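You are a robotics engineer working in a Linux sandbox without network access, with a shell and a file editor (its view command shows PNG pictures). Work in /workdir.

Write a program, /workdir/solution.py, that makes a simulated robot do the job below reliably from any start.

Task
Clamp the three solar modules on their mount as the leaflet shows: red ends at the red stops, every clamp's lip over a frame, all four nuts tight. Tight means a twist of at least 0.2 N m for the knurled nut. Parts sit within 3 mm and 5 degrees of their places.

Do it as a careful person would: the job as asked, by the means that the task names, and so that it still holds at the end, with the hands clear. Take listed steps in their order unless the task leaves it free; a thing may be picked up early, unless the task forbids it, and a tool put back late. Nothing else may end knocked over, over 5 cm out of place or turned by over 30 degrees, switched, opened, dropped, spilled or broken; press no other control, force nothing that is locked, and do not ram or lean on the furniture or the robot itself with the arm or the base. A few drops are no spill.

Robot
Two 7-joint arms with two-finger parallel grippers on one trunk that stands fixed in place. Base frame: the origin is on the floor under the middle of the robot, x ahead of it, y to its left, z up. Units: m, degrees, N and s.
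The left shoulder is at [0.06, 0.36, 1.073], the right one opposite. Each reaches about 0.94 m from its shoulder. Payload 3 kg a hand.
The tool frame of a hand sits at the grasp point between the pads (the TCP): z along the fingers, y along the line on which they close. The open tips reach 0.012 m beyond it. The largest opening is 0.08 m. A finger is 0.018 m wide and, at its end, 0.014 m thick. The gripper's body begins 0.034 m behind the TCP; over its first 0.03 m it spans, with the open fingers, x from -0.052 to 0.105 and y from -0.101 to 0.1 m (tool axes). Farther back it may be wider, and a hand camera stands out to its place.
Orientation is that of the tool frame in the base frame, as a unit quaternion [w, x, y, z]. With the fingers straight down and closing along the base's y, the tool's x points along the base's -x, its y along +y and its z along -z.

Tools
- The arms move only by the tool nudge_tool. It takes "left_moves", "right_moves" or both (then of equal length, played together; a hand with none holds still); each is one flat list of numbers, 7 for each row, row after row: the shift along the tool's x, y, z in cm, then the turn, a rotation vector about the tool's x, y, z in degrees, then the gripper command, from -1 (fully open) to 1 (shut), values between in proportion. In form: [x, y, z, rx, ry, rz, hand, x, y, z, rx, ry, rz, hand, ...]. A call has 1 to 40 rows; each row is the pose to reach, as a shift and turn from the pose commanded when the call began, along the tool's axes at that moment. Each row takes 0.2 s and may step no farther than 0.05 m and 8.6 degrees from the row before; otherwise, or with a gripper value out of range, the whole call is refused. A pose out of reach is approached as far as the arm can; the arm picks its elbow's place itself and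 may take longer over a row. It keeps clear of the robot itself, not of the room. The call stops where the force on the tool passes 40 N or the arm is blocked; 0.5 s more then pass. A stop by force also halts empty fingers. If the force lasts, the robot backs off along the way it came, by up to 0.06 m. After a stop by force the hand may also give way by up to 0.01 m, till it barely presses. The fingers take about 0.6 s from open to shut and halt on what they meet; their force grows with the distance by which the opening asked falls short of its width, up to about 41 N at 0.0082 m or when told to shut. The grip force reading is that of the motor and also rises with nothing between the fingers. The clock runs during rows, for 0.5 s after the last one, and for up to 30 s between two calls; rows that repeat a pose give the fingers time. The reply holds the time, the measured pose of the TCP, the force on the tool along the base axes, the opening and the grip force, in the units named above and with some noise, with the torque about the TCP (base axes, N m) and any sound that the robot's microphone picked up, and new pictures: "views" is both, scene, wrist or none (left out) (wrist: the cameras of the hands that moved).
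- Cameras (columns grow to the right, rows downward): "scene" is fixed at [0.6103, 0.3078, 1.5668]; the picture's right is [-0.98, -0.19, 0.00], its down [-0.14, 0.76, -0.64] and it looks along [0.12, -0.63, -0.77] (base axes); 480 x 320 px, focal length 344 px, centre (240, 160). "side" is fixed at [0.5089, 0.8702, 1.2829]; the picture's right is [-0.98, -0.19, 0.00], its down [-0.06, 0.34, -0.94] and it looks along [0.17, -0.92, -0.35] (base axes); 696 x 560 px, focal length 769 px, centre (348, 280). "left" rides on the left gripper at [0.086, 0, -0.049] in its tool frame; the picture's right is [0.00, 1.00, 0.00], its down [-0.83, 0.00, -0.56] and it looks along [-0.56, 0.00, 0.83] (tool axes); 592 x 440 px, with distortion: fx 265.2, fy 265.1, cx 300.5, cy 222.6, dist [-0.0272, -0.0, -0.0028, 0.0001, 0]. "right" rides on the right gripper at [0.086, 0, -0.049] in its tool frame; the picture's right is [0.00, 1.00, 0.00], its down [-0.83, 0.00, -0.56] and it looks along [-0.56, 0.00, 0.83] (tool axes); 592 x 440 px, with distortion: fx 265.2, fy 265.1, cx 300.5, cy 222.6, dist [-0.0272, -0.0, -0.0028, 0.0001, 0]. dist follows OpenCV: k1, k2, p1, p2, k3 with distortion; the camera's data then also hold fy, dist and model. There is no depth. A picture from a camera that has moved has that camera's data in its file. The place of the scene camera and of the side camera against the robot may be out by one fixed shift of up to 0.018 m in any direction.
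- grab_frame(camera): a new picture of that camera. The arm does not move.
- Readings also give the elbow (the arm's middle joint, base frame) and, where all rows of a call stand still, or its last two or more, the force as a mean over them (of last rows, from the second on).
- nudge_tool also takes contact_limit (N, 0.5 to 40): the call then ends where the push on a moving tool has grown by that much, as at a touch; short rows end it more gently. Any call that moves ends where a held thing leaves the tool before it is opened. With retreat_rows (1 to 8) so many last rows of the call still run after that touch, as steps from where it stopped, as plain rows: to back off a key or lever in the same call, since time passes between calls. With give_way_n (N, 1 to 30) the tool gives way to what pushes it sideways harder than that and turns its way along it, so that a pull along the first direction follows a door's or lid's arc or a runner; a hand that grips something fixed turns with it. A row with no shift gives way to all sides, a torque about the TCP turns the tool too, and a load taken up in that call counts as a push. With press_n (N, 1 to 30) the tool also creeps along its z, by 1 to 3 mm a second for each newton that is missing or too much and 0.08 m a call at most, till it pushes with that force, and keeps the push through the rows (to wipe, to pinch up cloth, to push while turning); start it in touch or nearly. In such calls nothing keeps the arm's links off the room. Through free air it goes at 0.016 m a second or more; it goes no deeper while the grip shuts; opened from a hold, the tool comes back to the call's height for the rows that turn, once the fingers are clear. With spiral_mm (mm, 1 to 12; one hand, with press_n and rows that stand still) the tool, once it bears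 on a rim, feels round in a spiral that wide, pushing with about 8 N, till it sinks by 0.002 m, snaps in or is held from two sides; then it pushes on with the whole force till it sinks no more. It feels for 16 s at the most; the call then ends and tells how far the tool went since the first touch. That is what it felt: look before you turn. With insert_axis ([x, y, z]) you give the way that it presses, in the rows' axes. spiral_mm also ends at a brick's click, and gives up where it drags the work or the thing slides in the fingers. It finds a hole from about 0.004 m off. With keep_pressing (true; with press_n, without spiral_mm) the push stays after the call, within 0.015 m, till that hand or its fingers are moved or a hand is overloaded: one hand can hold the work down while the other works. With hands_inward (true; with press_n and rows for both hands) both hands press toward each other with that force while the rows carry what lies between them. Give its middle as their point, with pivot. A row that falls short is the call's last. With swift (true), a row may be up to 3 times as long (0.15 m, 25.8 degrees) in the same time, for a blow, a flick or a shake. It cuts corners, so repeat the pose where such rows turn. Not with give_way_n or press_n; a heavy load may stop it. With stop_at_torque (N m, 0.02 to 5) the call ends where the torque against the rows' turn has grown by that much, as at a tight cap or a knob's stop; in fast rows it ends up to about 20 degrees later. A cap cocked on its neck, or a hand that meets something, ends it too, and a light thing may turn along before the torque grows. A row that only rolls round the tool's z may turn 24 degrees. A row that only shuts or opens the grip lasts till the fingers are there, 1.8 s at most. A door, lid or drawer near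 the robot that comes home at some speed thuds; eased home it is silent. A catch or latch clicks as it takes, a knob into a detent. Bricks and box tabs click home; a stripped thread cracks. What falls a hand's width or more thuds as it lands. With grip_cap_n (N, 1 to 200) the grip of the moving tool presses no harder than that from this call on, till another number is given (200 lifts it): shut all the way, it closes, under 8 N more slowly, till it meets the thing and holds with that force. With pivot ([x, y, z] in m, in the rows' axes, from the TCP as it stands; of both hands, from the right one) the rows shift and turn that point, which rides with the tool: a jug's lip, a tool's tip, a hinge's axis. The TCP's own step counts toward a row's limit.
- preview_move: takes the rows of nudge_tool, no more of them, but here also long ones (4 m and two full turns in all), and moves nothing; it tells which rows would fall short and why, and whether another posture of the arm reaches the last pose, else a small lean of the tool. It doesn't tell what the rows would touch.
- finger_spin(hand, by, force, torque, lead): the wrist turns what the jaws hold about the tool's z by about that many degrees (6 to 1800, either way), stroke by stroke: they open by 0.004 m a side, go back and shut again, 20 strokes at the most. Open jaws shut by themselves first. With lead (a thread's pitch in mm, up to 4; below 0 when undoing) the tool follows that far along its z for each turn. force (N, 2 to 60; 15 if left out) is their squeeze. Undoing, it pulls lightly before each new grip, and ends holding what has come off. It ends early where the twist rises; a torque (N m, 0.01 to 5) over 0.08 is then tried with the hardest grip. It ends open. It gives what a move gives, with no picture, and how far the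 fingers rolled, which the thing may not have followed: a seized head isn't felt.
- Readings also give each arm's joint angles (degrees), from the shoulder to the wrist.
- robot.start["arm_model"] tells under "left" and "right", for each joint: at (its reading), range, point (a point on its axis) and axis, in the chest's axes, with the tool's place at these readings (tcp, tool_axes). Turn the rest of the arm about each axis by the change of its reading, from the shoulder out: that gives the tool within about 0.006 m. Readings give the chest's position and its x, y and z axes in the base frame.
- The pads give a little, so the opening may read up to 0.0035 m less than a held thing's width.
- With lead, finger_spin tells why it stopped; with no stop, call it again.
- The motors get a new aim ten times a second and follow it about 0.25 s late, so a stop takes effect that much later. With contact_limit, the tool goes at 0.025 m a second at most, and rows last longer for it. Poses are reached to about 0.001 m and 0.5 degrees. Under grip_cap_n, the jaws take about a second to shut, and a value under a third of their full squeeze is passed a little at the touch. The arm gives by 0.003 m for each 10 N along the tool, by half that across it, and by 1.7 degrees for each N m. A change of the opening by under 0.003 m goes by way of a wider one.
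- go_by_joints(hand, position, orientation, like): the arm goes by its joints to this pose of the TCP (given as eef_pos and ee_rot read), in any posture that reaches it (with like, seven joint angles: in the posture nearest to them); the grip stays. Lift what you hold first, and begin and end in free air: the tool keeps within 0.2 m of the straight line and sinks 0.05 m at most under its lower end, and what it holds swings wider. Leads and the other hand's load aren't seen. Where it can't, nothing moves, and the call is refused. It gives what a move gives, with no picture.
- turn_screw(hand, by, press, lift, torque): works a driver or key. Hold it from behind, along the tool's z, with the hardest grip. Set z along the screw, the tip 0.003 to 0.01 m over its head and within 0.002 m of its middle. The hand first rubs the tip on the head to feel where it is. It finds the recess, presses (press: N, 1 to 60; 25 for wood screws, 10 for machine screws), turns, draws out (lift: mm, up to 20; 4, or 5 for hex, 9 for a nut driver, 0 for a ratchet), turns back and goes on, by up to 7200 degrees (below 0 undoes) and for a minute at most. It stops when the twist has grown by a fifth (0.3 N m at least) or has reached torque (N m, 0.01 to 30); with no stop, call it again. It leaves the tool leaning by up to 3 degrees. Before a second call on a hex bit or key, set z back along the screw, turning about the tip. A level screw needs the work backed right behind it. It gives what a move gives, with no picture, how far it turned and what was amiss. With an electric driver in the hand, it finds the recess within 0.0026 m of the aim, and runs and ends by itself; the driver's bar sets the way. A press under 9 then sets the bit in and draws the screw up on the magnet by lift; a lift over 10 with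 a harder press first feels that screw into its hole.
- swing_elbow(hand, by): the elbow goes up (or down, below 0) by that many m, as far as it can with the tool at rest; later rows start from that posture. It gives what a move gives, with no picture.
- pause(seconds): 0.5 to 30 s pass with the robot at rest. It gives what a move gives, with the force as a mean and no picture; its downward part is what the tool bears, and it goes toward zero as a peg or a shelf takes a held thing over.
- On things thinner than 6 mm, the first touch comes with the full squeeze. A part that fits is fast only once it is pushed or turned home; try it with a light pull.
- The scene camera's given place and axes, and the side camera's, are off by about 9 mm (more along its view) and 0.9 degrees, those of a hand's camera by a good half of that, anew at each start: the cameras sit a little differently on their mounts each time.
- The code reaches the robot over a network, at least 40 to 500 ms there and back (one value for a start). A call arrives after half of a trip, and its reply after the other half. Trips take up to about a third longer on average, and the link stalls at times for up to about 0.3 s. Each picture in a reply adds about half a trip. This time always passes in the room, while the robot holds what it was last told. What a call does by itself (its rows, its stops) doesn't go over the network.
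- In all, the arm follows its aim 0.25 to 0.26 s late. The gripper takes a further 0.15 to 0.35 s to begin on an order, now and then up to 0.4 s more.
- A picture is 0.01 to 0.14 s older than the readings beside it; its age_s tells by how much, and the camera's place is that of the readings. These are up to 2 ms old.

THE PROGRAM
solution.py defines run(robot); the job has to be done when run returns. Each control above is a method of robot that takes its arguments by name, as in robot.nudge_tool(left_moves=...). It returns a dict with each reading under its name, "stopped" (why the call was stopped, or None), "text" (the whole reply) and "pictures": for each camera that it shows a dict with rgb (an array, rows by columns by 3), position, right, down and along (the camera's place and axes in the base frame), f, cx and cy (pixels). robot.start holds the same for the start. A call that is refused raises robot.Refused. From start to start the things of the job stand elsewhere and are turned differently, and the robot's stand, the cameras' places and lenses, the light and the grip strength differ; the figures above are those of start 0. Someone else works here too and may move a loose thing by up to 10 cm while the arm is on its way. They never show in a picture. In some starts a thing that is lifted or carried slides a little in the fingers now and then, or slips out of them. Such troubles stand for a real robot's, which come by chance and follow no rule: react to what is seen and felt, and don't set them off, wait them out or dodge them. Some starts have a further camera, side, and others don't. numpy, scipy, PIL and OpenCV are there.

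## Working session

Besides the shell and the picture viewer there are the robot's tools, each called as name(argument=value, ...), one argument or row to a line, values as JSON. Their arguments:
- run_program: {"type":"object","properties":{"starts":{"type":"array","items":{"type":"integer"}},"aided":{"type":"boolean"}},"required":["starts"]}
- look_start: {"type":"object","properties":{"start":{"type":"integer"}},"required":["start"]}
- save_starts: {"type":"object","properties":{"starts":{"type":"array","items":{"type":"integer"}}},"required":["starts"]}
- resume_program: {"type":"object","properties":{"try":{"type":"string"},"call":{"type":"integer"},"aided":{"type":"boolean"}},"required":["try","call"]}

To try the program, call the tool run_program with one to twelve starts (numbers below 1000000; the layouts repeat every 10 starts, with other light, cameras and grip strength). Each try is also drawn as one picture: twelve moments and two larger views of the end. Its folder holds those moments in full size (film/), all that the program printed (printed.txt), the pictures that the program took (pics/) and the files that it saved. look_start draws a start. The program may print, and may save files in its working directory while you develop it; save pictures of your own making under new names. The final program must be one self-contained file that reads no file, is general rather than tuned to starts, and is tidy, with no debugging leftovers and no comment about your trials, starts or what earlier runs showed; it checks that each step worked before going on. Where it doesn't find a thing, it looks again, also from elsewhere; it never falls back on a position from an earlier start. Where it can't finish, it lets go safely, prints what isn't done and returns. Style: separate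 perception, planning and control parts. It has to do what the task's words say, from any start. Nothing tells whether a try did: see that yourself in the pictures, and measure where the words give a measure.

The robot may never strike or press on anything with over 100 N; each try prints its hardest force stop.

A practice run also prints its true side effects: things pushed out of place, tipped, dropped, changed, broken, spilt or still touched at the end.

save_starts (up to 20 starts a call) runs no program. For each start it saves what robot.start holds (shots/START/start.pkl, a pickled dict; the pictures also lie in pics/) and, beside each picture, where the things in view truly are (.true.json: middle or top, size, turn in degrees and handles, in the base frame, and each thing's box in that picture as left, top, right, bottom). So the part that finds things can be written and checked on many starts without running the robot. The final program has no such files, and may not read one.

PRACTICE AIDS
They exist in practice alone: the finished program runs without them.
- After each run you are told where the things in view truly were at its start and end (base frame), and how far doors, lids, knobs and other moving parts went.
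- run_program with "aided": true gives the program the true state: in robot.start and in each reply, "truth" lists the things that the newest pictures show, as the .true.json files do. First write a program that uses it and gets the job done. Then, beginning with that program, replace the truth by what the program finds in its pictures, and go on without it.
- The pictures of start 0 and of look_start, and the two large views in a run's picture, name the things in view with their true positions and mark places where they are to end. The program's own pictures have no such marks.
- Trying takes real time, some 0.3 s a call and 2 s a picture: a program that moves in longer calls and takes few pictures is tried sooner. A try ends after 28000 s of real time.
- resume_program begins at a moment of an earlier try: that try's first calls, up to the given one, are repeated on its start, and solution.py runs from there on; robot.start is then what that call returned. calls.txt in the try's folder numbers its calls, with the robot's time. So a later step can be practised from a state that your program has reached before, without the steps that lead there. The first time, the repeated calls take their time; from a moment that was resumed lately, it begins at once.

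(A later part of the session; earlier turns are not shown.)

```bash
cd /workdir && cat src/g_arm.py src/h_job.py
```

```text
# ============================================================================
# Control
# ============================================================================

class Setback(Exception):
    """A step has not worked."""


class Link:
    """The robot and its newest reading."""

    def __init__(self, robot):
        self.robot, self.reading = robot, robot.start

    def nudge(self, **arguments):
        try:
            self.reading = self.robot.nudge_tool(**arguments)
        except self.robot.Refused as refusal:
            raise Setback(f"the robot refused a move: {refusal}") from refusal
        return self.reading["stopped"]


def grip_for(opening):
    return float(np.clip(1 - 2 * opening / WIDEST_OPENING, -1, 1))


SHUT = 1.0
MOST_ROWS, ROW_TURN, ROW_ROLL = 40, 7.5, 24
LIGHT_TOUCH = 6


class Arm:
    """One arm with its gripper and camera. `load` is the part it holds, posed in the tool frame."""

    def __init__(self, link, side):
        self.link, self.side = link, side
        self.grip = grip_for(self.opening)
        self.camera = Camera(link.reading["pictures"][side], self.pose)
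        self.load, self.load_width = None, 0.0

    def read(self, name):
        return self.link.reading[f"{self.side}_{name}"]

    @property
    def pose(self):
        return Pose(self.read("eef_pos"), Rotation.from_quat(np.roll(self.read("ee_rot"), -1)).as_matrix())

    @property
    def opening(self):
        return self.read("opening")

    @property
    def yaw(self):
        return tool_yaw(self.side, self.pose)

    def row(self, shift=(0, 0, 0), turn=(0, 0, 0)):
        return [*(100 * np.asarray(shift)), *turn, self.grip]

    def play(self, rows, **options):
        """Runs rows and tells whether they were stopped; a load that is lost on the way is a setback."""
        stopped = self.link.nudge(**{f"{self.side}_moves": [float(value) for row in rows for value in row]}, **options)
        if self.load and self.opening < 0.4 * self.load_width:
            name, self.load = self.load.kind.name, None
            raise Setback(f"a {name} slipped out of the fingers")
        return stopped

    def follow(self, poses, step=0.035, **options):
        """Goes through the poses and comes to rest; tells whether it was stopped."""
        poses = list(poses)
        while poses:
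            origin, last, rows = self.pose.inverse(), np.zeros(6), []
            while poses and len(rows) < MOST_ROWS - 2:
                ahead = origin @ poses[0]
                way = np.r_[ahead.p, rotation_vector(ahead.R)] - last
                if rows and np.linalg.norm((last + way)[3:]) > 165:
                    break
                count = int(max(np.linalg.norm(way[:3]) / step, np.linalg.norm(way[3:]) / ROW_TURN)) + 1
                last = last + way / count
                rows.append(self.row(last[:3], last[3:]))
                if count == 1:
                    poses.pop(0)
            stopped = self.play(rows + 2 * rows[-1:], **options)
            if stopped:
                return stopped
        return None

    def go(self, poses, step=0.035, **options):
        stopped = self.follow(poses, step, **options)
        if stopped:
            raise Setback(f"the {self.side} arm was stopped: {stopped}")

    def feel_to(self, pose, step=0.005):
        """Goes slowly, no farther than to a touch; tells whether there was one."""
        return bool(self.follow([pose], step, contact_limit=LIGHT_TOUCH))

    def settle(self, pose):
        """Takes out what is left of the way to a pose in free air."""
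        for _ in range(4):
            distance, angle = self.pose.apart(pose)
            if (distance < 0.0004 and angle < 0.3) or self.feel_to(pose):
                return

    def rise(self, height):
        """Lifts the hand straight up, gently at first."""
        start = self.pose
        if height > 0.002:
            self.go([within_reach(self.side, start.raised(height * share)) for share in (0.06, 0.2, 0.4, 0.7, 1)])

    def look(self):
        self.play([self.row()], views="wrist")
        return View(self.link.reading["pictures"][self.side], self.camera, self.pose, self.opening)

    def set_grip(self, grip):
        self.grip = grip
        self.play(3 * [self.row()])

    def let_go(self):
        self.load = None
        self.set_grip(grip_for(self.load_width + 2 * RELEASE_PLAY))

    def wiggle_down(self):
        """Presses lightly and feels round for the way in."""
        self.play(2 * [self.row()], press_n=5, spiral_mm=3, insert_axis=[float(v) for v in -self.pose.R[2]])

    def roll_rows(self, start, end, advance=0.0, step=ROW_ROLL):
        count = max(int(np.ceil(abs(end - start) / step - 1e-9)), 1)
        return [self.row((0, 0, advance), (0, 0, angle)) for angle in np.linspace(start, end, count + 1)[1:]]


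def lower_into_seat(arm, seat, tolerance):
    """Lowers a held part until it rests, feeling round where it catches; tells whether it came home."""
    arm.feel_to(seat.raised(-0.002), step=0.003)
    for _ in range(2):
        if arm.pose.p[2] - seat.p[2] > tolerance:
            arm.wiggle_down()
    return abs(arm.pose.p[2] - seat.p[2]) <= tolerance


THREAD_LEAD = 0.001
THREAD_LENGTH = 0.0062  # a nut set on its stud stands this far over its seat
AROUND_NUT, ON_NUT = grip_for(0.033), grip_for(0.022)
SEATED_TWIST, TIGHT_TWIST = 0.1, 0.25


def new_grip_rows(arm, back, grip, advance=0.0):
    """Rows that open, roll back and close on the nut again."""
    arm.grip = AROUND_NUT
    rows = [arm.row()] + arm.roll_rows(0, -back) + [arm.row((0, 0, advance), (0, 0, -back))]
    arm.grip = grip
    return rows + [arm.row((0, 0, advance), (0, 0, -back))]


def run_nut_down(arm, stud):
    """Spins the nut, stroke by stroke, until it meets the clamp or has had more turns than that takes."""
    end, start = stroke_range(arm.side, stud)
    arm.load = None
    arm.play(arm.roll_rows(0, arm.yaw - end), stop_at_torque=SEATED_TWIST)
    arm.set_grip(AROUND_NUT)
    arm.settle(Pose(np.r_[stud[:2], arm.pose.p[2]], tool_axes(arm.yaw)))
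    advance = THREAD_LEAD * STROKE / 360
    for _ in range(int(THREAD_LENGTH / advance) + 3):
        back = start - arm.yaw
        rows = new_grip_rows(arm, back, ON_NUT, advance)
        if arm.play(rows + arm.roll_rows(-back, STROKE - back, advance), stop_at_torque=SEATED_TWIST):
            return


def tighten_nut(arm, stud):
    """Twists the nut with the full grip; tells whether the wrist felt it tight."""
    end, start = stroke_range(arm.side, stud)
    for _ in range(3):
        back = max(end + 200 - arm.yaw, 0)
        rows = new_grip_rows(arm, back, SHUT)
        arm.play(rows + 3 * rows[-1:])
        arm.play(arm.roll_rows(0, 48, step=12))
        twists = []
        for _ in range(22):
            arm.play(arm.roll_rows(0, 6, step=3))
            twists.append(arm.read("moment")[2])
            if np.sum(np.array(twists[-7:]) > TIGHT_TWIST) >= 3:
                return True
    return False


PARKED = {"left": Pose([0.42, 0.33, 1.10], FINGERS_DOWN), "right": Pose([0.45, -0.42, 1.05], FINGERS_DOWN)}
OVERVIEWS = [Pose([0.60, -0.27, 1.02], FINGERS_DOWN), Pose([0.62, -0.10, 1.04], tool_axes(10)),
             Pose([0.55, -0.35, 1.08], tool_axes(0, 12))]

# Looks: the target's x and y in the mount's frame, then azimuth, pitch and distance of the camera.
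MOUNT_LOOKS = {"right": [(0, 0, 65, 34, 0.21), (0, 0, 0, 26, 0.19), (0, 0, -65, 34, 0.21)],
               "left": [(-0.03, 0.07, -40, 44, 0.25), (-0.03, 0.11, -90, 40, 0.25), (-0.03, 0.1, -5, 40, 0.25)]}
RIGHT_LOOKS = [(-0.13, -0.25, -10, 20, 0.26), (0.02, -0.26, -10, 28, 0.26)]
LEFT_LOOKS = [(-0.13, 0, 0, 15, 0.24), (-0.13, 0.23, 15, 22, 0.26), (0.02, 0.24, 25, 42, 0.27), (0, 0, 0, 55, 0.22)]
SURVEY = RIGHT_LOOKS + MOUNT_LOOKS["right"] + LEFT_LOOKS

MOST_SETBACKS, MOST_MOVES = 12, 60
IN_PLACE = 0.0026, 4.3


class Job:
    def __init__(self, robot):
        link = Link(robot)
        self.arms = {side: Arm(link, side) for side in SIDES}
        self.arm = self.arms["right"]
        self.scene = None

    # ---- moving about

    def travel(self, goal, opening=None):
        arm = self.arm
        legs = route(self.scene, arm.side, arm.pose, goal, max(arm.opening, opening or 0), arm.load)
        if legs is None:
            raise Setback(f"the {arm.side} hand found no free way")
        if opening:
            arm.grip = grip_for(opening)
        path = []
        for leg in legs:
            distance, angle = leg[-1].apart(path[-1] if path else arm.pose)
            if distance > 0.002 or angle > 1:
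                path += leg + leg[-1:]
        arm.go(path[:-1])

    def rise(self):
        self.arm.rise(self.scene.level + CARRY_HEIGHT - self.arm.pose.p[2])

    def park(self):
        self.travel(PARKED[self.arm.side], WIDEST_OPENING)

    def use(self, side):
        """Makes this arm the working one, with the other out of the way."""
        if side != self.arm.side:
            self.park()
            self.arm = self.arms[side]
        if self.arm.camera.wood is None:
            views = self.tour(MOUNT_LOOKS[side])
            if calibrate(views, self.scene.mount, True, self.scene.screens()[1:])[1] < 0.4:
                raise Setback(f"the {side} camera doesn't show the mount clearly")
            learn_wood(views, self.scene.mount)

    # ---- looking

    def tour(self, looks, swing=0):
        views = []
        for x, y, azimuth, pitch, distance in looks:
            target = self.scene.mount.place([x, y, -RAIL_HEIGHT * (abs(y) > 0.15 or abs(x) > 0.1)])
            tool = viewpoint(self.scene, self.arm.side, self.arm.camera, target, azimuth + swing, pitch, distance)
            if tool:
                self.travel(tool, WIDEST_OPENING)
                views.append(self.arm.look())
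        return views

    def get_to_know_the_workplace(self):
        left, arm = self.arms["left"], self.arm
        left.go(sweep("left", left.pose, PARKED["left"]))
        for swing, overview in zip((0, 15, -15), OVERVIEWS):
            arm.go(sweep("right", arm.pose, overview))
            first = arm.look()
            mount, score = rough_mount(first)
            if score < 0.4:
                continue
            learn_wood([first], mount)
            self.scene = Scene(mount, find_table([first], mount))
            views = [first] + self.tour(SURVEY, swing)
            mount, share = calibrate(views, mount)
            red = red_sides(views, mount)
            if share > 0.5 and all(red):
                learn_wood(views, mount)
                self.scene = Scene(mount, find_table(views, mount))
                self.scene.places = lay_out(mount, red)
                self.scene.loose = find_parts(views, self.scene.table, mount)
                return
        raise Setback("the mount was not found")

    def search(self, swing):
        """Looks over the whole table again."""
        self.use("right")
        scene = self.scene
        scene.loose = find_parts(self.tour(SURVEY, swing), scene.table, scene.mount, scene.filled)

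    def look_around(self, point, target=None):
        """Brings the loose parts near a point up to date from where the hand is."""
        scene, arm = self.scene, self.arm
        view = arm.look()
        held = [Part(arm.load.kind, arm.pose @ arm.load.pose)] if arm.load else []
        screens = scene.screens() + [part.body for part in held]
        for part in list(scene.loose):
            if part is target or in_plain_sight(view, part, screens):
                again = found_again(view, part, screens)
                if again is None:
                    scene.loose.remove(part)
                elif part is target:
                    part.pose = again.pose
        scene.loose += find_parts([view], scene.table, scene.mount, scene.loose + scene.filled + held,
                                  scene.table.frame.local(point), 0.15)
        return view

    def misfit(self, views, place):
        """What is wrong with the part in a place, or None."""
        part = placed_part(views, place.kind, place.pose, self.scene.screens(without=place))
        error = place.pose.inverse() @ part.pose
        turn = error.tilt if place.kind is NUT else np.linalg.norm(rotation_vector(error.R))
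        if part.score < 0.3:
            return "is not to be seen in its place"
        if np.linalg.norm(error.p) > IN_PLACE[0] or turn > IN_PLACE[1]:
            return f"lies {1000 * np.linalg.norm(error.p):.0f} mm and {turn:.0f} degrees off its place"
        return None

    # ---- handling the parts

    def planner(self):
        return Planner(self.scene, {side: arm.yaw for side, arm in self.arms.items()})

    def close_in(self, move, place):
        """Hovers over a part and looks; gives the move as it is best then, or None where the part has gone."""
        for _ in range(3):
            self.use(move.side)
            self.travel(self.scene.space().above(move.tool), move.opening)
            self.look_around(move.part.pose.p, move.part)
            if move.part not in self.scene.loose:
                return None
            move = self.planner().next_move(place, only=move.part)
            if move is None:
                return None
            distance, angle = self.arm.pose.apart(self.scene.space().above(move.tool))
            if move.side == self.arm.side and distance < 0.025 and angle < 20:
                break
        self.use(move.side)
        self.travel(self.scene.space().above(move.tool), move.opening)
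        return move

    def pick(self, move):
        arm, tool, kind = self.arm, move.tool, move.part.kind
        arm.feel_to(tool.raised(0.035))
        arm.settle(tool.raised(0.035))
        arm.feel_to(tool)
        if arm.pose.p[2] - tool.p[2] > kind.grip_depth - 0.0035:
            raise Setback(f"the fingers met something on their way to a {kind.name}")
        arm.set_grip(SHUT)
        self.scene.loose.remove(move.part)
        arm.load_width = arm.opening
        if abs(arm.opening - move.grasp.width) > 0.005:
            raise Setback(f"the fingers did not close on a {kind.name}")
        miss = arm.pose.inverse() @ tool
        arm.load = Part(kind, Pose(miss.p * [1, 0, 1], about_y(rotation_vector(miss.R)[1])) @ move.grasp.held)
        self.check_hold(arm.look())
        self.rise()

    def check_hold(self, view):
        held_part(view, self.arm.load.kind, self.arm.load.pose)

    def set_down(self, spot):
        arm, scene = self.arm, self.scene
        kind = arm.load.kind
        self.travel(scene.space().above(spot @ arm.load.pose.inverse()))
        self.check_hold(self.look_around(spot.p))
        tool = spot @ arm.load.pose.inverse()
        arm.feel_to(tool.raised(0.008))
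        arm.feel_to(tool.raised(-0.008), step=0.002)
        scene.loose.append(Part(kind, spot))
        arm.let_go()
        self.rise()

    def fit(self, place):
        """Brings the held part into its place."""
        arm, scene, kind = self.arm, self.scene, place.kind
        space = scene.space_with(scene.filled)
        seat = seat_pose(space, arm.side, place, arm.load.pose, arm.load_width)
        if seat is None:
            raise Setback(f"the hand can't bring this {kind.name} to its place")
        self.travel(space.above(seat))
        self.check_hold(arm.look())
        first_touch = BLOCK_HEIGHT if kind is MODULE else STUD_HEIGHT - scene.mount.local(place.pose.p)[2] + kind.height
        arm.feel_to(seat.raised(first_touch + 0.005))
        arm.settle(seat.raised(first_touch + 0.005))
        if not lower_into_seat(arm, seat.raised(THREAD_LENGTH * (kind is NUT)), 0.0016 if kind is MODULE else 0.0035):
            raise Setback(f"{place.name} did not go home")
        if kind is NUT:
            run_nut_down(arm, place.pose.p)
            tight = tighten_nut(arm, place.pose.p)
            arm.set_grip(AROUND_NUT)
        else:
            arm.let_go()
        place.filled = True
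        self.rise()
        fault = self.misfit([arm.look()], place)
        if fault:
            print(place.name, fault)

    def step_toward(self, place):
        move = self.planner().next_move(place)
        if move is None:
            raise Setback(f"no {place.kind.name} was found within reach")
        move = self.close_in(move, place)
        if move:
            self.pick(move)
            if move.spot:
                self.set_down(move.spot)
            else:
                self.fit(place)

    def free_the_hand(self):
        """Puts down what the hand holds and lifts it clear."""
        arm = self.arm
        if arm.load:
            self.rise()
            spot = landing(self.scene, self.scene.space(), arm.side, arm.load, arm.load_width,
                           arm.pose @ arm.load.pose, lambda spot: True)
            self.set_down(spot)
        elif arm.grip > grip_for(arm.opening + 0.001):
            arm.let_go()
        self.rise()

    # ---- the whole job

    def do(self):
        self.get_to_know_the_workplace()
        setbacks = 0
        for _ in range(MOST_MOVES):
            place = next((place for place in self.scene.places if not place.filled), None)
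            if place is None:
                break
            try:
                self.step_toward(place)
            except Setback as setback:
                print(setback)
                setbacks += 1
                if setbacks > 3:
                    raise
                self.free_the_hand()
                self.search(15 * (-1) ** setbacks)
        self.use("right")
        views = self.tour(MOUNT_LOOKS["right"])
        for place in self.scene.places:
            fault = self.misfit(views, place)
            if fault:
                print(place.name, fault)
        self.park()


def run(robot):
    job = Job(robot)
    try:
        job.do()
    except Setback as setback:
        print("Not finished:", setback)
```

```bash
cd /workdir && cat src/c_view.py src/d_find.py src/e_check.py
```

```text
# ============================================================================
# Perception
# ============================================================================

class Camera:
    """A hand camera: its given pose in the tool frame, and the error of that as a shift and a turn."""

    def __init__(self, picture, tool):
        axes = np.array([picture["right"], picture["down"], picture["along"]], float).T
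        self.given = tool.inverse() @ Pose(picture["position"], Rotation.from_matrix(axes).as_matrix())
        self.wood = None
        self.correct(np.zeros(6))

    def correct(self, error):
        self.error = error
        self.pose = self.given @ Pose().nudged(error)


def sample(image, pixels):
    flat = np.ascontiguousarray(pixels.reshape(-1, 2), np.float32)
    count = len(flat)
    grid = np.zeros((count // 1024 + 1, 1024, 2), np.float32)
    grid.reshape(-1, 2)[:count] = flat
    values = cv2.remap(image, grid, None, cv2.INTER_LINEAR, borderMode=cv2.BORDER_REPLICATE)
    return values.reshape((-1,) + image.shape[2:])[:count].reshape(pixels.shape[:-1] + image.shape[2:])


class View:
    """One picture of a hand camera, with the tool's pose and opening at that moment."""

    def __init__(self, picture, camera, tool, opening):
        self.rgb = np.asarray(picture["rgb"], np.float32)
        self.camera, self.tool, self.opening = camera, tool, opening
        self.focal = np.array([picture["f"], picture.get("fy", picture["f"])])
        self.centre = np.array([picture["cx"], picture["cy"]])
        self.distortion = np.array(picture.get("dist", np.zeros(5)), float)
        self.size = np.array(self.rgb.shape[1::-1])
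        self.fingers = finger_solids(opening)

    @property
    def pose(self):
        return self.tool @ self.camera.pose

    def project(self, points):
        """Pixels of points in the base frame; far outside the picture for those that are not in front."""
        local = self.pose.local(points)
        depth = np.maximum(local[..., 2], 1e-3)
        x, y = local[..., 0] / depth, local[..., 1] / depth
        k1, k2, p1, p2, k3 = self.distortion
        r2 = np.minimum(x * x + y * y, 3.0)
        radial = 1 + r2 * (k1 + r2 * (k2 + r2 * k3))
        bent = np.stack([x * radial + 2 * p1 * x * y + p2 * (r2 + 2 * x * x),
                         y * radial + 2 * p2 * x * y + p1 * (r2 + 2 * y * y)], -1)
        return np.clip(bent * self.focal + self.centre, -2000, 2000)

    def inside(self, pixels, border=3):
        return np.all((pixels >= border) & (pixels < self.size - border - 1), -1)

    @cached_property
    def tones(self):
        """Brightness and two colour differences, lightly smoothed."""
        red, green, blue = np.moveaxis(self.rgb, -1, 0)
        grey = cv2.GaussianBlur(0.15 * red + 0.7 * green + 0.15 * blue, (0, 0), 0.5)
        return np.dstack([grey, cv2.GaussianBlur(0.9 * (red - blue), (0, 0), 0.8),
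                          cv2.GaussianBlur(0.4 * (red - green), (0, 0), 0.8)])

    @cached_property
    def warmth(self):
        """Redness against blueness: high on wood, low on metal, whatever the light."""
        smooth = np.log(cv2.GaussianBlur(self.rgb, (0, 0), 0.8) + 6)
        return smooth[..., 0] - smooth[..., 2]

    def shows(self, points, screens=()):
        """Which of these points lie in the picture, and behind neither the fingers nor the screens."""
        free = np.full(self.rgb.shape[:2], 255, np.uint8)
        for solids, frame in ((self.fingers, self.tool), *screens):
            for solid in solids:
                hull = cv2.convexHull(self.project(frame.place(solid.corners)).round().astype(np.int32))
                cv2.fillConvexPoly(free, hull, 0)
        pixels = self.project(points)
        return self.inside(pixels) & (sample(cv2.erode(free, np.ones((3, 3))), pixels) > 250)

    def sharpness(self, points):
        """Grows with the pixels that a level patch at each point covers."""
        sight = self.pose.p - points
        return (sight[..., 2] / np.linalg.norm(sight, axis=-1) ** 3 / 20) ** 2


class Outline:
    """The edges of a shape at a pose as one view should show them."""

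    def __init__(self, view, shape, pose, screens=()):
        eye = view.pose.p
        points, tangents, inwards, shades, weights = shape.seen_from(pose.local(eye))
        placed = pose.place(points)
        pixels = view.project(placed)
        along = view.project(pose.place(points + 1e-4 * tangents)) - pixels
        across = unit(along)[:, ::-1] * [1, -1]
        inward = np.sum(across * (view.project(pose.place(points + 1e-4 * inwards)) - pixels), 1)
        keep = view.inside(pixels) & (np.abs(inward) > 1e-6)
        keep &= ~view.fingers.hides(view.tool.local(placed), view.tool.local(eye), 0.001)
        for solids, frame in screens:
            keep &= ~solids.hides(frame.local(placed), frame.local(eye), 0.0003)
        self.view = view
        self.share = weights[keep].sum() / max(weights.sum(), 1e-9)
        self.points, self.pixels, self.shades, self.weights = points[keep], pixels[keep], shades[keep], weights[keep]
        self.normals = (across * np.sign(inward)[:, None])[keep]

    def steps(self, reach, shift=0.0):
        """Offsets along the normals, and how clear a step of the expected shade each point has there."""
        offsets = np.arange(-reach - 1, reach + 1.01, 0.5)
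        lines = (self.pixels + shift)[:, None] + offsets[:, None] * self.normals[:, None]
        sideways = (self.normals[:, ::-1] * [1, -1])[:, None]
        tones = sum(sample(self.view.tones, lines + k * sideways) for k in (-1, 0, 1)) / 3
        rise = tones[:, 2:] - tones[:, :-2]
        level = tones[..., 0].mean(1, keepdims=True) + 25
        signed = np.maximum(rise[..., 0] * self.shades[:, None], 0)
        size = np.where(self.shades[:, None] == EITHER, np.linalg.norm(rise, axis=-1), signed)
        return offsets[1:-1], size / level

    def match(self, reach, shift=0.0):
        """The pixel of the best step near each point, and how clear that step is."""
        offsets, size = self.steps(reach, shift)
        middle = size[:, 1:-1]
        peaks = np.where((middle >= size[:, :-2]) & (middle >= size[:, 2:]), middle, 0)
        best = np.argmax(np.sqrt(peaks) * np.exp(-0.5 * (offsets[1:-1] / reach) ** 2), 1)
        rows = np.arange(len(best))
        before, here, after = (size[rows, best + k] for k in range(3))
        fine = np.clip(0.5 * (before - after) / np.minimum(before - 2 * here + after, -1e-9), -0.5, 0.5)
        offset = offsets[best + 1] + 0.5 * fine
        return self.pixels + shift + offset[:, None] * self.normals, clearness(peaks[rows, best])


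def clearness(step, half=0.04):
    return step ** 2 / (step ** 2 + half ** 2)


def robust_fit(misses, weights, sizes, loose, spread, gone=0.0):
    """The step that makes the misses (pixels) small.

    `sizes` are its units; `loose` tells how far it may well lead, together with the way already gone.
    """
    step = np.zeros(len(sizes))
    first = misses(step)
    slopes = np.array([(misses(0.01 * delta) - first) / 0.01 for delta in np.diag(sizes)]).T
    pull = np.diag((np.asarray(sizes) / loose) ** 2)
    for scale in (4, 2, 1, 1, 1):
        trust = weights / (1 + ((first + slopes @ step) / (scale * spread)) ** 2) / spread ** 2
        step = -np.linalg.solve(slopes.T @ (slopes * trust[:, None]) + pull, slopes.T @ (first * trust) + pull @ (gone / sizes))
    return step * sizes


class Grid:
    """A level raster in a frame: rows along its x, columns along its y."""

    def __init__(self, frame, x, y, cell):
        self.frame, self.cell = frame, cell
        self.x, self.y = np.arange(*x, cell), np.arange(*y, cell)

    def points(self, z=0.0):
        x, y = np.meshgrid(self.x, self.y, indexing="ij")
        return self.frame.place(np.dstack([x, y, np.full(x.shape, z)]))

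    def point(self, row, column, z=0.0):
        return self.frame.place([self.x[0] + row * self.cell, self.y[0] + column * self.cell, z])


def band_pass(image, fine, coarse):
    return cv2.GaussianBlur(image, (0, 0), fine) - cv2.GaussianBlur(image, (0, 0), coarse)


def mount_pattern(yaw, cell):
    """The rails' tops from above: light, with dark lines, spacers and stops."""
    points = Grid(Pose(R=about_z(-yaw)), span(0, 0.2), span(0, 0.32), cell / 2).points()
    x, y = np.abs(points[..., 0]), np.abs(points[..., 1])
    from_slot = np.abs(wrap(y, PITCH))
    rails = (y < RAIL_LENGTH / 2) & ((x < RAILS[1][1]) | ((x > RAILS[2][0]) & (x < RAILS[2][1])))
    lines = (x < GROOVE_WIDTH / 2) | (np.abs(x - GROOVES[2]) < GROOVE_WIDTH / 2)
    spacers = (np.abs(x - GROOVES[2]) < SPACER_SIZE[0] / 2) & (from_slot > (PITCH - SPACER_SIZE[1]) / 2)
    stops = (np.abs(x - STOP_X) < STOP_SIZE[0] / 2) & (from_slot < STOP_SIZE[1] / 2) & (y < STUDS[-1])
    pattern = np.where(rails, np.where(lines | spacers | stops, -1, 1), 0.3).astype(np.float32)
    return band_pass(cv2.resize(pattern, None, fx=0.5, fy=0.5, interpolation=cv2.INTER_AREA), 0.7, 5)


def rough_mount(view):
    """Where the mount's pattern matches a wide view best, and how well."""
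    cell = 0.002
    grid = Grid(Pose(), (0.5, 1.1), (-0.65, 0.4), cell)
    green = np.log(view.rgb[..., 1] + 20)
    patterns = [(yaw, mount_pattern(yaw, cell)) for yaw in range(-24, 25, 3)]
    best = (-1, None)
    for z in np.arange(0.71, 0.84, 0.012):
        image = band_pass(sample(green, view.project(grid.points(z))), 0.7, 5)
        image += np.random.default_rng(0).normal(0, 0.02, image.shape).astype(np.float32)
        for yaw, pattern in patterns:
            _, score, _, (column, row) = cv2.minMaxLoc(cv2.matchTemplate(image, pattern, cv2.TM_CCOEFF_NORMED))
            if score > best[0]:
                middle = grid.point(row + pattern.shape[0] / 2, column + pattern.shape[1] / 2, z)
                best = (score, Pose(middle, about_z(yaw)))
    return best[::-1]


def best_shift(outline, reach):
    """The shift in the picture, up to `reach` pixels, that lays an outline best on what is there, and its score."""
    offsets, size = outline.steps(1.5 * reach)
    clear = clearness(cv2.blur(size.astype(np.float32), (3, 1)), 0.08) * outline.weights[:, None]
    shifts = np.array(list(itertools.product(np.arange(-reach, reach + 1), repeat=2)), float)
    columns = np.round((shifts @ outline.normals.T - offsets[0]) / 0.5).astype(int)
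    scores = clear[np.arange(len(clear)), columns].sum(1) / outline.weights.sum()
    return shifts[np.argmax(scores)], scores.max()


def misses_of(outlines, matches, pose):
    return np.concatenate([np.sum((outline.view.project(pose.place(outline.points)) - found) * outline.normals, 1)
                           for outline, (found, _) in zip(outlines, matches)])


def weights_of(outlines, matches):
    return np.concatenate([outline.weights * clear for outline, (_, clear) in zip(outlines, matches)])


def calibrate(views, mount, mount_known=False, screens=()):
    """Fits the error of the views' camera, and the mount's pose unless it is known.

    Returns that pose and the share of the mount's edges that were found in their places.
    """
    camera = views[0].camera
    sizes = np.array([0.001] * 3 + [0.2] * 3 + [0.001] * 3 + [0.2])
    loose = np.array([0.003] * 3 + [0.3] * 3 + [1e-7 if mount_known else 0.01] * 3 + [1e-5 if mount_known else 2])
    for search, reach in ((18, 4), (8, 3), (0, 3), (0, 2), (0, 2)):
        outlines = [Outline(view, MOUNT, mount, screens) for view in views]
        outlines = [outline for outline in outlines if outline.share > 0.2]
        if not outlines:
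            return mount, 0.0
        matches = [outline.match(reach, best_shift(outline, search)[0] if search else 0.0) for outline in outlines]
        error = camera.error

        def misses(step):
            camera.correct(error + step[:6])
            return misses_of(outlines, matches, mount.nudged(np.r_[step[6:9], 0, 0, step[9]]))

        step = robust_fit(misses, weights_of(outlines, matches), sizes, loose, 0.15 * reach)
        left = misses(step)
        mount = mount.nudged(np.r_[step[6:9], 0, 0, step[9]])
    return mount, np.sum(weights_of(outlines, matches) * (np.abs(left) < 0.8)) / sum(o.weights.sum() for o in outlines)


POSE_UNITS = np.array([0.001] * 3 + [2.0] * 3)
LYING_FLAT = np.array([0.01, 0.01, 0.0003, 1e-3, 1e-3, 30])


def agreement(outlines, half=0.04):
    """The share of the outlines at which the pictures show a step, from 0 to 1."""
    total = sum(outline.weights.sum() for outline in outlines)
    found = 0.0
    for outline in outlines:
        _, size = outline.steps(2.5)
        here = size[:, 4:7].max(1)
        found += np.sum(outline.weights * clearness(here, half) * here / (size.max(1) + 1e-6))
    return found / max(total, 1e-9)


def fit_pose(views, shape, pose, loose=LYING_FLAT, reaches=(4, 3, 2, 2), screens=()):
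    """The pose near the given one at which a shape's edges lie on the pictures', and their agreement."""
    gone = np.zeros(6)
    for reach in (*reaches, None):
        outlines = [Outline(view, shape, pose, screens) for view in views]
        outlines = [outline for outline in outlines if outline.share > 0.25]
        if not outlines or reach is None:
            return pose, agreement(outlines)
        matches = [outline.match(reach) for outline in outlines]
        step = robust_fit(lambda step: misses_of(outlines, matches, pose.nudged(step)),
                          0.3 * weights_of(outlines, matches), POSE_UNITS, loose, 0.2 * reach, gone)
        pose, gone = pose.nudged(step), gone + step


@dataclass(eq=False)
class Part:
    kind: Kind
    pose: Pose
    score: float = 1.0

    @property
    def body(self):
        return self.kind.shape.solids, self.pose

    @property
    def middle(self):
        return self.pose.place(self.kind.bounds[0])

    @property
    def credible(self):
        return self.score > self.kind.good_fit


@dataclass
class Table:
    """The table top: its frame under the mount's middle, its limits in that frame, and the leaflet's foot."""
    frame: Pose
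    near: float
    right: float
    left: float
    leaflet: Pose

    def bare(self, points, margin=0.0):
        """Which points lie over the top, and not behind the leaflet's foot."""
        x, y, _ = np.moveaxis(self.frame.local(points), -1, 0)
        back, aside, _ = np.moveaxis(self.leaflet.local(points), -1, 0)
        covered = (back > -margin) & (np.abs(aside) < LEAFLET_WIDTH / 2 + margin + 0.3 * np.maximum(back, 0))
        return (x > self.near + margin) & (y > self.right + margin) & (y < self.left - margin) & ~covered


WOOD_TO_METAL = 0.22


def learn_wood(views, mount):
    """Notes how warm the table's wood looks to the views' camera."""
    points = Grid(mount, (-0.22, -0.10), (-0.3, 0.3), 0.005).points(-RAIL_HEIGHT)
    views[0].camera.wood = np.median(np.concatenate(
        [sample(view.warmth, view.project(points))[view.shows(points)] for view in views]))


def strangeness(views, points, screens=()):
    """For each point, how unlike wood it looks (0 to 1) in the views that show it, and whether any does."""
    total, weight = 0.0, 1e-9
    for view in views:
        cold = (view.camera.wood - sample(view.warmth, view.project(points))) / WOOD_TO_METAL
        sharp = view.shows(points, screens) * view.sharpness(points)
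        total, weight = total + sharp * np.clip(np.maximum(cold, -cold - 0.8), 0, 1), weight + sharp
    return (total / weight).astype(np.float32), (weight > 0.003).astype(np.float32)


def stand_out(strange, seen, inner, outer):
    """How much stranger a patch is than the band around it, for each place of the patch."""
    def mean(mask):
        mask = mask.astype(np.float32) / mask.sum()
        cover = cv2.filter2D(seen, -1, mask, borderType=cv2.BORDER_CONSTANT)
        return cv2.filter2D(strange * seen, -1, mask, borderType=cv2.BORDER_CONSTANT) / (cover + 0.05), cover
    (patch, cover), (band, _) = mean(inner), mean(outer & ~inner)
    return (patch - band) * (cover > 0.4)


def turned_patch(yaw, size, cell):
    """The x and y of a square raster's cells, in axes turned by the yaw."""
    half = np.ceil(size / cell / 2) * cell
    return np.moveaxis(Grid(Pose(R=about_z(-yaw)), *[(-half, half + cell / 2)] * 2, cell).points()[..., :2], -1, 0)


def find_table(views, mount):
    grid = Grid(mount.raised(-RAIL_HEIGHT), (-0.44, 0.40), (-0.70, 0.60), 0.004)
    strange, seen = strangeness(views, grid.points(), [(MOUNT.solids, mount)])
    wooden = (0.3 - np.minimum(strange, 0.6)) * seen
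    across = np.cumsum(np.percentile(wooden[(grid.x > -0.26) & (grid.x < 0.08)], 80, axis=0) - 0.05)
    right, left = grid.y[np.argmin(np.where(grid.y < 0, across, np.inf))], grid.y[np.argmax(across)]
    near = grid.x[np.argmin(np.cumsum(wooden[grid.x < -0.1][:, (grid.y > right) & (grid.y < left)].sum(1)))]
    seen *= (grid.x[:, None] > RAILS[2][1]) & (grid.y > right) & (grid.y < left)
    best = (-np.inf, None)
    for yaw in np.arange(-30, 31, 1.5):
        back, aside = turned_patch(yaw, LEAFLET_WIDTH + 0.1, grid.cell)
        sheet = (back > 0) & (back < 0.03) & (np.abs(aside) < LEAFLET_WIDTH / 2)
        around = (np.abs(back) < 0.03) & (np.abs(aside) < LEAFLET_WIDTH / 2 + 0.04)
        scores = cv2.filter2D(-wooden * seen, -1, 2.0 * sheet - around, borderType=cv2.BORDER_CONSTANT)
        _, score, _, (column, row) = cv2.minMaxLoc(scores)
        if score > best[0]:
            best = (score, Pose(grid.point(row, column), grid.frame.R @ about_z(yaw)))
    return Table(grid.frame, near, right, left, best[1])


def red_sides(views, mount):
    """For each slot, the side (1 or -1 along the mount's x) of its red stop; 0 where that doesn't show."""
    def redness(side, y):
        points = mount.place([[side * STOP_X, y + along, BLOCK_HEIGHT] for along in np.linspace(-0.012, 0.012, 7)])
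        colours = np.vstack([sample(view.rgb, view.project(points))[view.shows(points)] for view in views])
        return np.median(np.log((colours[:, 0] + 10) / (colours[:, 1] + 10))) if len(colours) else np.nan
    leads = [redness(1, y) - redness(-1, y) for y in SLOTS]
    return [int(lead > 0.2) - int(lead < -0.2) for lead in leads]


def peaks(scores, least, apart, most):
    scores = scores.copy()
    for _ in range(most):
        _, score, _, (column, row) = cv2.minMaxLoc(scores)
        if score < least:
            return
        yield row, column
        cv2.circle(scores, (column, row), apart, 0, -1)


def sharpest(views, point, screens=(), most=3):
    showing = [view for view in views if view.shows(point[None], screens)[0]]
    return sorted(showing, key=lambda view: -view.sharpness(point))[:most]


def slide_into_place(view, shape, pose, reach, screens=()):
    """The pose moved level by up to `reach` to where its outline fits the picture best, and that fit."""
    outline = Outline(view, shape, pose, screens)
    if outline.share < 0.25:
        return pose, 0.0
    slopes = (view.project(pose.p + 0.001 * np.eye(3)[:2]) - view.project(pose.p)).T / 0.001
    shift, score = best_shift(outline, int(np.clip(reach * np.linalg.norm(slopes, 2), 3, 24)))
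    return pose.shifted(np.r_[np.linalg.solve(slopes, shift), 0]), score


def best_part(views, kind, poses, reach, screens=(), loose=LYING_FLAT, tries=2):
    """The best fit of a kind of part that starts from any of these poses."""
    slid = sorted((slide_into_place(views[0], kind.shape, pose, reach, screens) for pose in poses), key=lambda s: -s[1])
    fits = [fit_pose(views, kind.shape, pose, loose, screens=screens) for pose, _ in slid[:tries]]
    best, middle = max(fits, key=lambda fit: fit[1])[0], Pose(kind.bounds[0])
    for turn in kind.mistaken_turns:
        turned = best @ middle @ Pose(R=about_z(turn)) @ middle.inverse()
        fits.append(fit_pose(views, kind.shape, turned, loose, screens=screens))
    return Part(kind, *max(fits, key=lambda fit: fit[1]))


def looks_black(views, pose):
    """Whether a small part's top is far darker than what lies around it."""
    def grey(view, radius):
        return np.median(sample(view.tones, view.project(pose.place(ring(radius, 0))))[:, 0])
    return min(grey(view, 0.007) / grey(view, 0.04) for view in views) < 0.62


def find_modules(views, grid, strange, seen, screens):
    yaws = np.arange(0, 180, 6)
    scores = []
    for yaw in yaws:
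        x, y = np.abs(turned_patch(yaw, 0.18, grid.cell))
        inner, outer = ((x < MODULE_SIZE[0] / 2 + rim) & (y < MODULE_SIZE[1] / 2 + rim) for rim in (0, 0.012))
        scores.append(stand_out(strange, seen, inner, outer))
    for row, column in peaks(np.max(scores, 0), 0.5, 25, 6):
        middle = grid.point(row, column, MODULE.height)
        yaw = grid.frame.yaw + yaws[np.argmax([score[row, column] for score in scores])]
        near = sharpest(views, middle, screens)
        poses = [Pose(middle, about_z(yaw + flip + turn)) for flip in (0, 180) for turn in (-3, 0, 3)]
        if near:
            yield best_part(near, MODULE, poses, 0.008, screens)


def small_part_at(views, foot, screens):
    """The clamp or nut that fits best on this spot of the table."""
    black = looks_black(views, Pose(foot + NUT.height * UP))
    found = []
    for kind in (END_CLAMP, NUT) if black else (MID_CLAMP, NUT):
        poses = [Pose(foot + kind.height * UP, about_z(yaw)) for yaw in np.arange(0, max(kind.period, 1), 12)]
        found.append(best_part(views, kind, poses, 0.007, screens))
    return max(found, key=lambda part: part.score)


def find_small_parts(views, grid, strange, seen, screens):
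    radius = np.hypot(*turned_patch(0, 0.05, grid.cell))
    for row, column in peaks(stand_out(strange, seen, radius < 0.013, radius < 0.024), 0.2, 10, 16):
        near = sharpest(views, grid.point(row, column, NUT.height), screens)
        if near:
            yield small_part_at(near, grid.point(row, column), screens)


def without_shadows(grid, strange, seen):
    """The shadow between the rails is the same all along them; only what differs from it counts there."""
    strange = strange.copy()
    along = np.abs(grid.y) < RAIL_LENGTH / 2
    for row in np.flatnonzero(np.abs(grid.x) < RAILS[2][1]):
        values = strange[row, along & (seen[row] > 0)]
        if len(values) > 25:
            usual = np.median(values)
            strange[row, along] = np.clip((strange[row, along] - usual) / (1.1 - usual), 0, 1)
            seen[row, along] *= usual < 0.8
    return strange


def find_parts(views, table, mount, others=(), middle=(0, 0), extent=0.6):
    """The parts that lie on the table, up to `extent` from `middle` in its frame, besides the known `others`."""
    x = max(middle[0] - extent, table.near), min(middle[0] + extent, 0.3)
    y = max(middle[1] - extent, table.right), min(middle[1] + extent, table.left)
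    grid = Grid(table.frame, x, y, 0.002)
    screens = [(MOUNT.solids, mount)]
    points = grid.points(0.014)
    strange, seen = strangeness(views, points, screens + [part.body for part in others])
    seen *= table.bare(points, 0.008)
    strange = without_shadows(grid, strange, seen)
    modules = [part for part in find_modules(views, grid, strange, seen, screens) if part.credible]
    for part in modules:
        seen *= part.body[0][0].distance(part.pose.local(grid.points(0.01))) > 0.003
    parts = []
    for part in sorted(modules + list(find_small_parts(views, grid, strange, seen, screens)), key=lambda p: -p.score):
        if part.credible and all(np.linalg.norm(part.pose.p - kept.pose.p) > 0.018 for kept in parts):
            parts.append(part)
    return parts


def in_plain_sight(view, part, screens):
    outline = Outline(view, part.kind.shape, part.pose, screens)
    return outline.share > 0.7 and view.sharpness(part.pose.p) > 0.05


def found_again(view, part, screens):
    """A known part as a closer picture shows it, or None where it isn't there."""
    pose, _ = slide_into_place(view, part.kind.shape, part.pose, 0.004, screens)
    again = Part(part.kind, *fit_pose([view], part.kind.shape, pose, screens=screens))
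    return again if again.score > part.kind.good_fit - 0.05 else None


IN_FINGERS = np.array([0.003, 0.0005, 0.001, 0.5, 6, 0.5])


def held_part(view, kind, expected):
    """The part between the fingers, posed in the tool frame; it can slide and turn only along the pads."""
    view = copy.copy(view)
    view.tool = Pose()
    fits = [fit_pose([view], kind.shape, expected, IN_FINGERS)]
    return Part(kind, *max(fits, key=lambda fit: fit[1]))


ON_THE_MOUNT = np.array([0.003, 0.003, 0.002, 3, 3, 6])


def placed_part(views, kind, goal, screens):
    """The part that lies at or near its place on the mount."""
    return Part(kind, *fit_pose(views, kind.shape, goal, ON_THE_MOUNT, (5, 3, 2, 2), screens))
```

```bash
cd /workdir && cat dev/recorder.py dev/lg.py dev/showlog.py dev/common.py dev/build.sh; ls runs; ls runs/015_start107 runs/015_start107/film; cat runs/015_start107/printed.txt
```

```text
# ---------------- development only ----------------
import pickle as _pk, time as _tm, traceback as _tb
_LOG, _TR = [], open('trace.txt', 'w')
_STATE = dict(link=None, truth={})
def _t(*a):
    print('%4d %6.1f' % (len(_LOG), _STATE['link'].reading['clock'] if _STATE['link'] else 0), *a, file=_TR, flush=True)
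def _r(v, n=1): return np.round(np.asarray(v, float), n).tolist()
def _pose(P): return '%s yaw %.1f tilt %.1f' % (_r(P.p, 4), P.yaw, P.tilt)
class _Rec:
    def __init__(s, robot): s.r = robot; s.start = robot.start; s.Refused = robot.Refused; _LOG.append(({}, s.pack(robot.start)))
    def pack(s, rep):
        rep = dict(rep); rep.pop('text', None)
        rep['pictures'] = {k: dict(v, rgb=cv2.imencode('.png', np.asarray(v['rgb'], np.uint8))[1]) for k, v in (rep.get('pictures') or {}).items()}
        return rep
    def nudge_tool(s, **kw):
        rep = s.r.nudge_tool(**kw); _LOG.append((kw, s.pack(rep)))
        side = 'left' if 'left_moves' in kw else 'right'
        odd = [k for k in rep if 'reach' in k or 'sound' in k or 'heard' in k]
        if rep['stopped'] or odd or 'press_n' in kw:
            _t('   call', {k: v for k, v in kw.items() if 'moves' not in k}, rep[side + '_eef_pos'], 'F', rep[side + '_ft_force'], 'o', rep[side + '_opening'], (rep['stopped'] or '')[:110], [(k, rep[k]) for k in odd])
        return rep
def _wrap(owner, name, show):
    f = owner[name] if isinstance(owner, dict) else getattr(owner, name)
    def g(*a, **k):
        t0 = _tm.process_time(); out = f(*a, **k)
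        try:
            s = show(out, *a, **k)
            if s: _t(name, s, '(%.1fs)' % (_tm.process_time() - t0) if _tm.process_time() - t0 > 2 else '')
        except Exception as e: _t(name, 'trace error', repr(e))
        return out
    owner.__setitem__(name, g) if isinstance(owner, dict) else setattr(owner, name, g)
def _move(m): return m and '%s %s %s -> tool yaw %.0f lean %.0f skew %d off %.0f open %.0f cost %.0f %s' % (m.side, m.part.kind.name, _pose(m.part.pose), tool_yaw(m.side, m.tool), 180 - m.tool.tilt, m.grasp.skew, m.grasp.tool.p[0] * 1000, m.opening * 1000, m.cost, 'RELAY ' + _pose(m.spot) if m.spot else '')
def _err(E): return '%s mm %s deg' % (_r(E.p * 1000), _r(rotation_vector(E.R)))
_G = globals(); _EV = []
_wrap(_G, 'calibrate', lambda o, views, *a, **k: '%s share %.2f error %s' % (_pose(o[0]), o[1], _r(views[0].camera.error * ([1000] * 3 + [1] * 3), 2)))
_wrap(_G, 'rough_mount', lambda o, *a: '%s %.2f' % (_pose(o[0]), o[1]))
_wrap(_G, 'find_table', lambda o, *a: '%s leaflet %s' % (_r([o.near, o.right, o.left], 3), _pose(o.leaflet)))
_wrap(_G, 'find_parts', lambda o, *a, **k: o and '; '.join('%s %s %.0f/%.0f %.2f' % (p.kind.name[:3], _r(p.pose.p, 3), p.pose.yaw, p.pose.tilt, p.score) for p in o))
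_wrap(_G, 'found_again', lambda o, v, part, *a: None if o and o.pose.apart(part.pose)[0] < 0.002 else '%s %s -> %s' % (part.kind.name, _pose(part.pose), o and _pose(o.pose)))
def _held(o, view, kind, expected, *a):
    _EV.append(('held', len(_LOG) - 1, kind.name, expected.p, expected.R, view.camera.error))
    return '%s %.2f %s' % (kind.name, o.score, _err(Pose(o.pose.p - expected.p, o.pose.R @ expected.R.T)))
_wrap(_G, 'held_part', _held)
def _placed(o, views, kind, goal, *a):
    _EV.append(('placed', len(_LOG) - 1, kind.name, goal.p, goal.R, views[0].camera.error))
    return '%s %.2f %s' % (kind.name, o.score, _err(Pose(o.pose.p - goal.p, o.pose.R @ goal.R.T)))
_wrap(_G, 'placed_part', _placed)
_wrap(Planner, 'next_move', lambda o, s, place, only=None: '%s%s: %s' % (place.name, ' (again)' if only else '', _move(o)))
_wrap(_G, 'lower_into_seat', lambda o, arm, seat, *a, **k: '%s off %s' % (o, _r((arm.pose.p - seat.p) * 1000)))
_wrap(_G, 'run_nut_down', lambda o, arm, stud: 'off %s yaw %.0f' % (_r((arm.pose.p - stud) * 1000), arm.yaw))
def _tight(o, arm, stud):
    M = []
    for kw, rep in _LOG[::-1]:
        if len(kw.get(arm.side + '_moves', [])) != 14: break
        M.append(rep[arm.side + '_moment'][2])
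    _STATE.setdefault('tw', []).append(sorted(M)[-2] if len(M) > 1 else None)
    return '%s grip %s %s' % (o, arm.read('finger_force'), M[::-1])
_wrap(_G, 'tighten_nut', _tight)
_wrap(Job, 'pick', lambda o, job, move: 'width %.4f force %s held %s' % (job.arm.load_width, job.arm.read('finger_force'), _r((job.arm.load.pose.p - move.grasp.held.p) * 1000)))
_init = Link.__init__
def _linit(s, robot): _init(s, robot); _STATE['link'] = s
Link.__init__ = _linit
_print = print
def print(*a, **k):
    if 'file' not in k: _t('PRINT', *a)
    _print(*a, **k)
_jinit = Job.__init__
def _ji(s, robot): _jinit(s, robot); _STATE['job'] = s
Job.__init__ = _ji
_run = run
def run(robot):
    try: _run(_Rec(robot))
    except Exception: print(_tb.format_exc()[-900:])
    finally:
        sc = _STATE['job'].scene
        _pk.dump(dict(log=_LOG, events=_EV, errors={s: a.camera.error for s, a in _STATE['job'].arms.items()},
                      world=sc and (sc.mount.p, sc.mount.R, sc.table.near, sc.table.right, sc.table.left, sc.table.leaflet.p, sc.table.leaflet.R)), open('log.pkl', 'wb'))
        print('end', _STATE['link'].reading['clock'], 'twists', _STATE.get('tw'))
from common import *
S=load(); globals().update({k:v for k,v in vars(S).items() if not k.startswith('__')})
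def q2R(q): return Rotation.from_quat([q[1],q[2],q[3],q[0]]).as_matrix()
def run_dir(n): return sorted(glob.glob('/workdir/runs/*_start%s'%n))[-1]
def lg(n): return pickle.load(open(run_dir(n)+'/log.pkl','rb'))
def toolof(rep,side): return Pose(rep[side+'_eef_pos'],q2R(rep[side+'_ee_rot']))
def picof(rep,side):
    p=dict(rep['pictures'][side]);p['rgb']=cv2.imdecode(p['rgb'],1);return p
def sideof(kw): return 'left' if 'left_moves' in kw else 'right'
def camof(X,side):
    r0=X['log'][0][1];c=Camera(picof(r0,side),toolof(r0,side));c.correct(X['errors'][side]);return c
def viewof(X,i,cam=None):
    kw,rep=X['log'][i];side=sideof(kw)
    return View(picof(rep,side),cam or camof(X,side),toolof(rep,side),rep[side+'_opening'])
def draw(v,outs,sc=2):
    im=cv2.resize(v.rgb.astype(np.uint8),None,fx=sc,fy=sc,interpolation=cv2.INTER_CUBIC)
    for o in outs:
        for p,s in zip(o.pixels,o.shades):
            x,y=np.round((p+0.5)*sc-0.5).astype(int); cv2.circle(im,(x,y),1 if sc>2 else 0,{-1:(0,255,0),0:(255,255,0),1:(0,255,255)}[int(s)],-1)
    return np.ascontiguousarray(im[::-1,::-1])
def crop(v,outs,p,r=40,sc=4):
    im=draw(v,outs,sc);c=v.project(p);h,w=im.shape[:2];x,y=w-int(c[0]*sc),h-int(c[1]*sc)
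    im=cv2.copyMakeBorder(im,r*sc,r*sc,r*sc,r*sc,0);return np.ascontiguousarray(im[y:y+2*r*sc,x:x+2*r*sc])
def arms(n,a,b):
    for i,(kw,rep) in list(enumerate(lg(n)['log']))[a:b]:
        s=sideof(kw);t=toolof(rep,s)
        print(i,rep['clock'],s[0],t.p.round(3),'yaw %.0f lean %.0f'%(tool_yaw(s,t),180-t.tilt),'elbow',np.round(rep[s+'_elbow'],2),np.round(rep[s+'_joint angles']).astype(int),'o %.3f'%rep[s+'_opening'],(rep.get('stopped') or '')[:60])
if __name__=='__main__': arms(*map(int,sys.argv[1:]))
import sys,pickle,cv2,numpy as np
def montage(ims,nc,out,sc=1.0):
    ims=[cv2.resize(np.ascontiguousarray(i),None,fx=sc,fy=sc,interpolation=cv2.INTER_CUBIC if sc>1 else cv2.INTER_AREA) if sc!=1 else i for i in ims]
    h=max(i.shape[0] for i in ims);w=max(i.shape[1] for i in ims)
    ims=[cv2.copyMakeBorder(i if i.ndim==3 else cv2.cvtColor(i,cv2.COLOR_GRAY2RGB),0,h-i.shape[0],0,w-i.shape[1],0) for i in ims]
    while len(ims)%nc: ims.append(ims[0]*0)
    cv2.imwrite(out,np.vstack([np.hstack(ims[i:i+nc]) for i in range(0,len(ims),nc)])[:,:,::-1])
def label(im,t):
    im=np.ascontiguousarray(im);cv2.putText(im,str(t),(5,18),0,0.6,(255,255,0),2);return im
if __name__=='__main__':
    L=pickle.load(open(sys.argv[1],'rb'))['log']
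    idx=eval(sys.argv[4]) if len(sys.argv)>4 else range(len(L))
    montage([label(L[i]['pic']['rgb'][::-1,::-1],'%d %s'%(i,L[i]['tag'])) for i in idx],int(sys.argv[3]),'view/a.png',float(sys.argv[2]))
import sys,glob,pickle,time,os
sys.path.insert(0,'/workdir/dev')
from showlog import montage,label
def load(parts=None):
    ns={'__name__':'sol'}
    import types
    m=types.ModuleType('sol');sys.modules['sol']=m
    for f in sorted(glob.glob('/workdir/src/[a-z]_*.py')):
        if parts and os.path.basename(f)[0] not in parts: continue
        exec(compile(open(f).read(),f,'exec'),m.__dict__)
    return m
LOGS=sorted(glob.glob('/workdir/runs/01[34]*/log.pkl'))
#!/bin/bash
cd /workdir; cat src/[a-z]_*.py > solution.py
if [ "$1" != final ]; then cat dev/recorder.py >> solution.py; fi
python -m py_compile solution.py && rm -rf __pycache__ && wc -l solution.py
002_start1
003_start0
004_start0
005_start0
006_start0
007_start0
008_start0
009_start0
010_start0
011_start0
012_start0
013_start0
013_start1
013_start8
014_start2
014_start21
014_start3
014_start30
014_start4
014_start46
014_start5
014_start58
014_start6
014_start69
014_start7
014_start9
015_start100
015_start101
015_start102
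015_start103
015_start104
015_start105
015_start106
015_start107
015_start108
015_start109
015_start110
015_start111
runs/015_start107:
calls.txt
film
film.png
log.pkl
pics
printed.txt
solution.py
trace.txt

runs/015_start107/film:
00_0s.png
01_13s.png
02_20s.png
03_36s.png
04_66s.png
05_72s.png
06_91s.png
07_97s.png
08_110s.png
09_127s.png
10_133s.png
11_148s.png
the right arm was stopped: stopped in row 9 (right hand): the arm was blocked (forearm on something outside); the commanded pose is now the measured one
Not finished: the right arm was stopped: stopped in row 2 (right hand): the arm was blocked; the commanded pose is now the measured one
end 147.6 twists None
```

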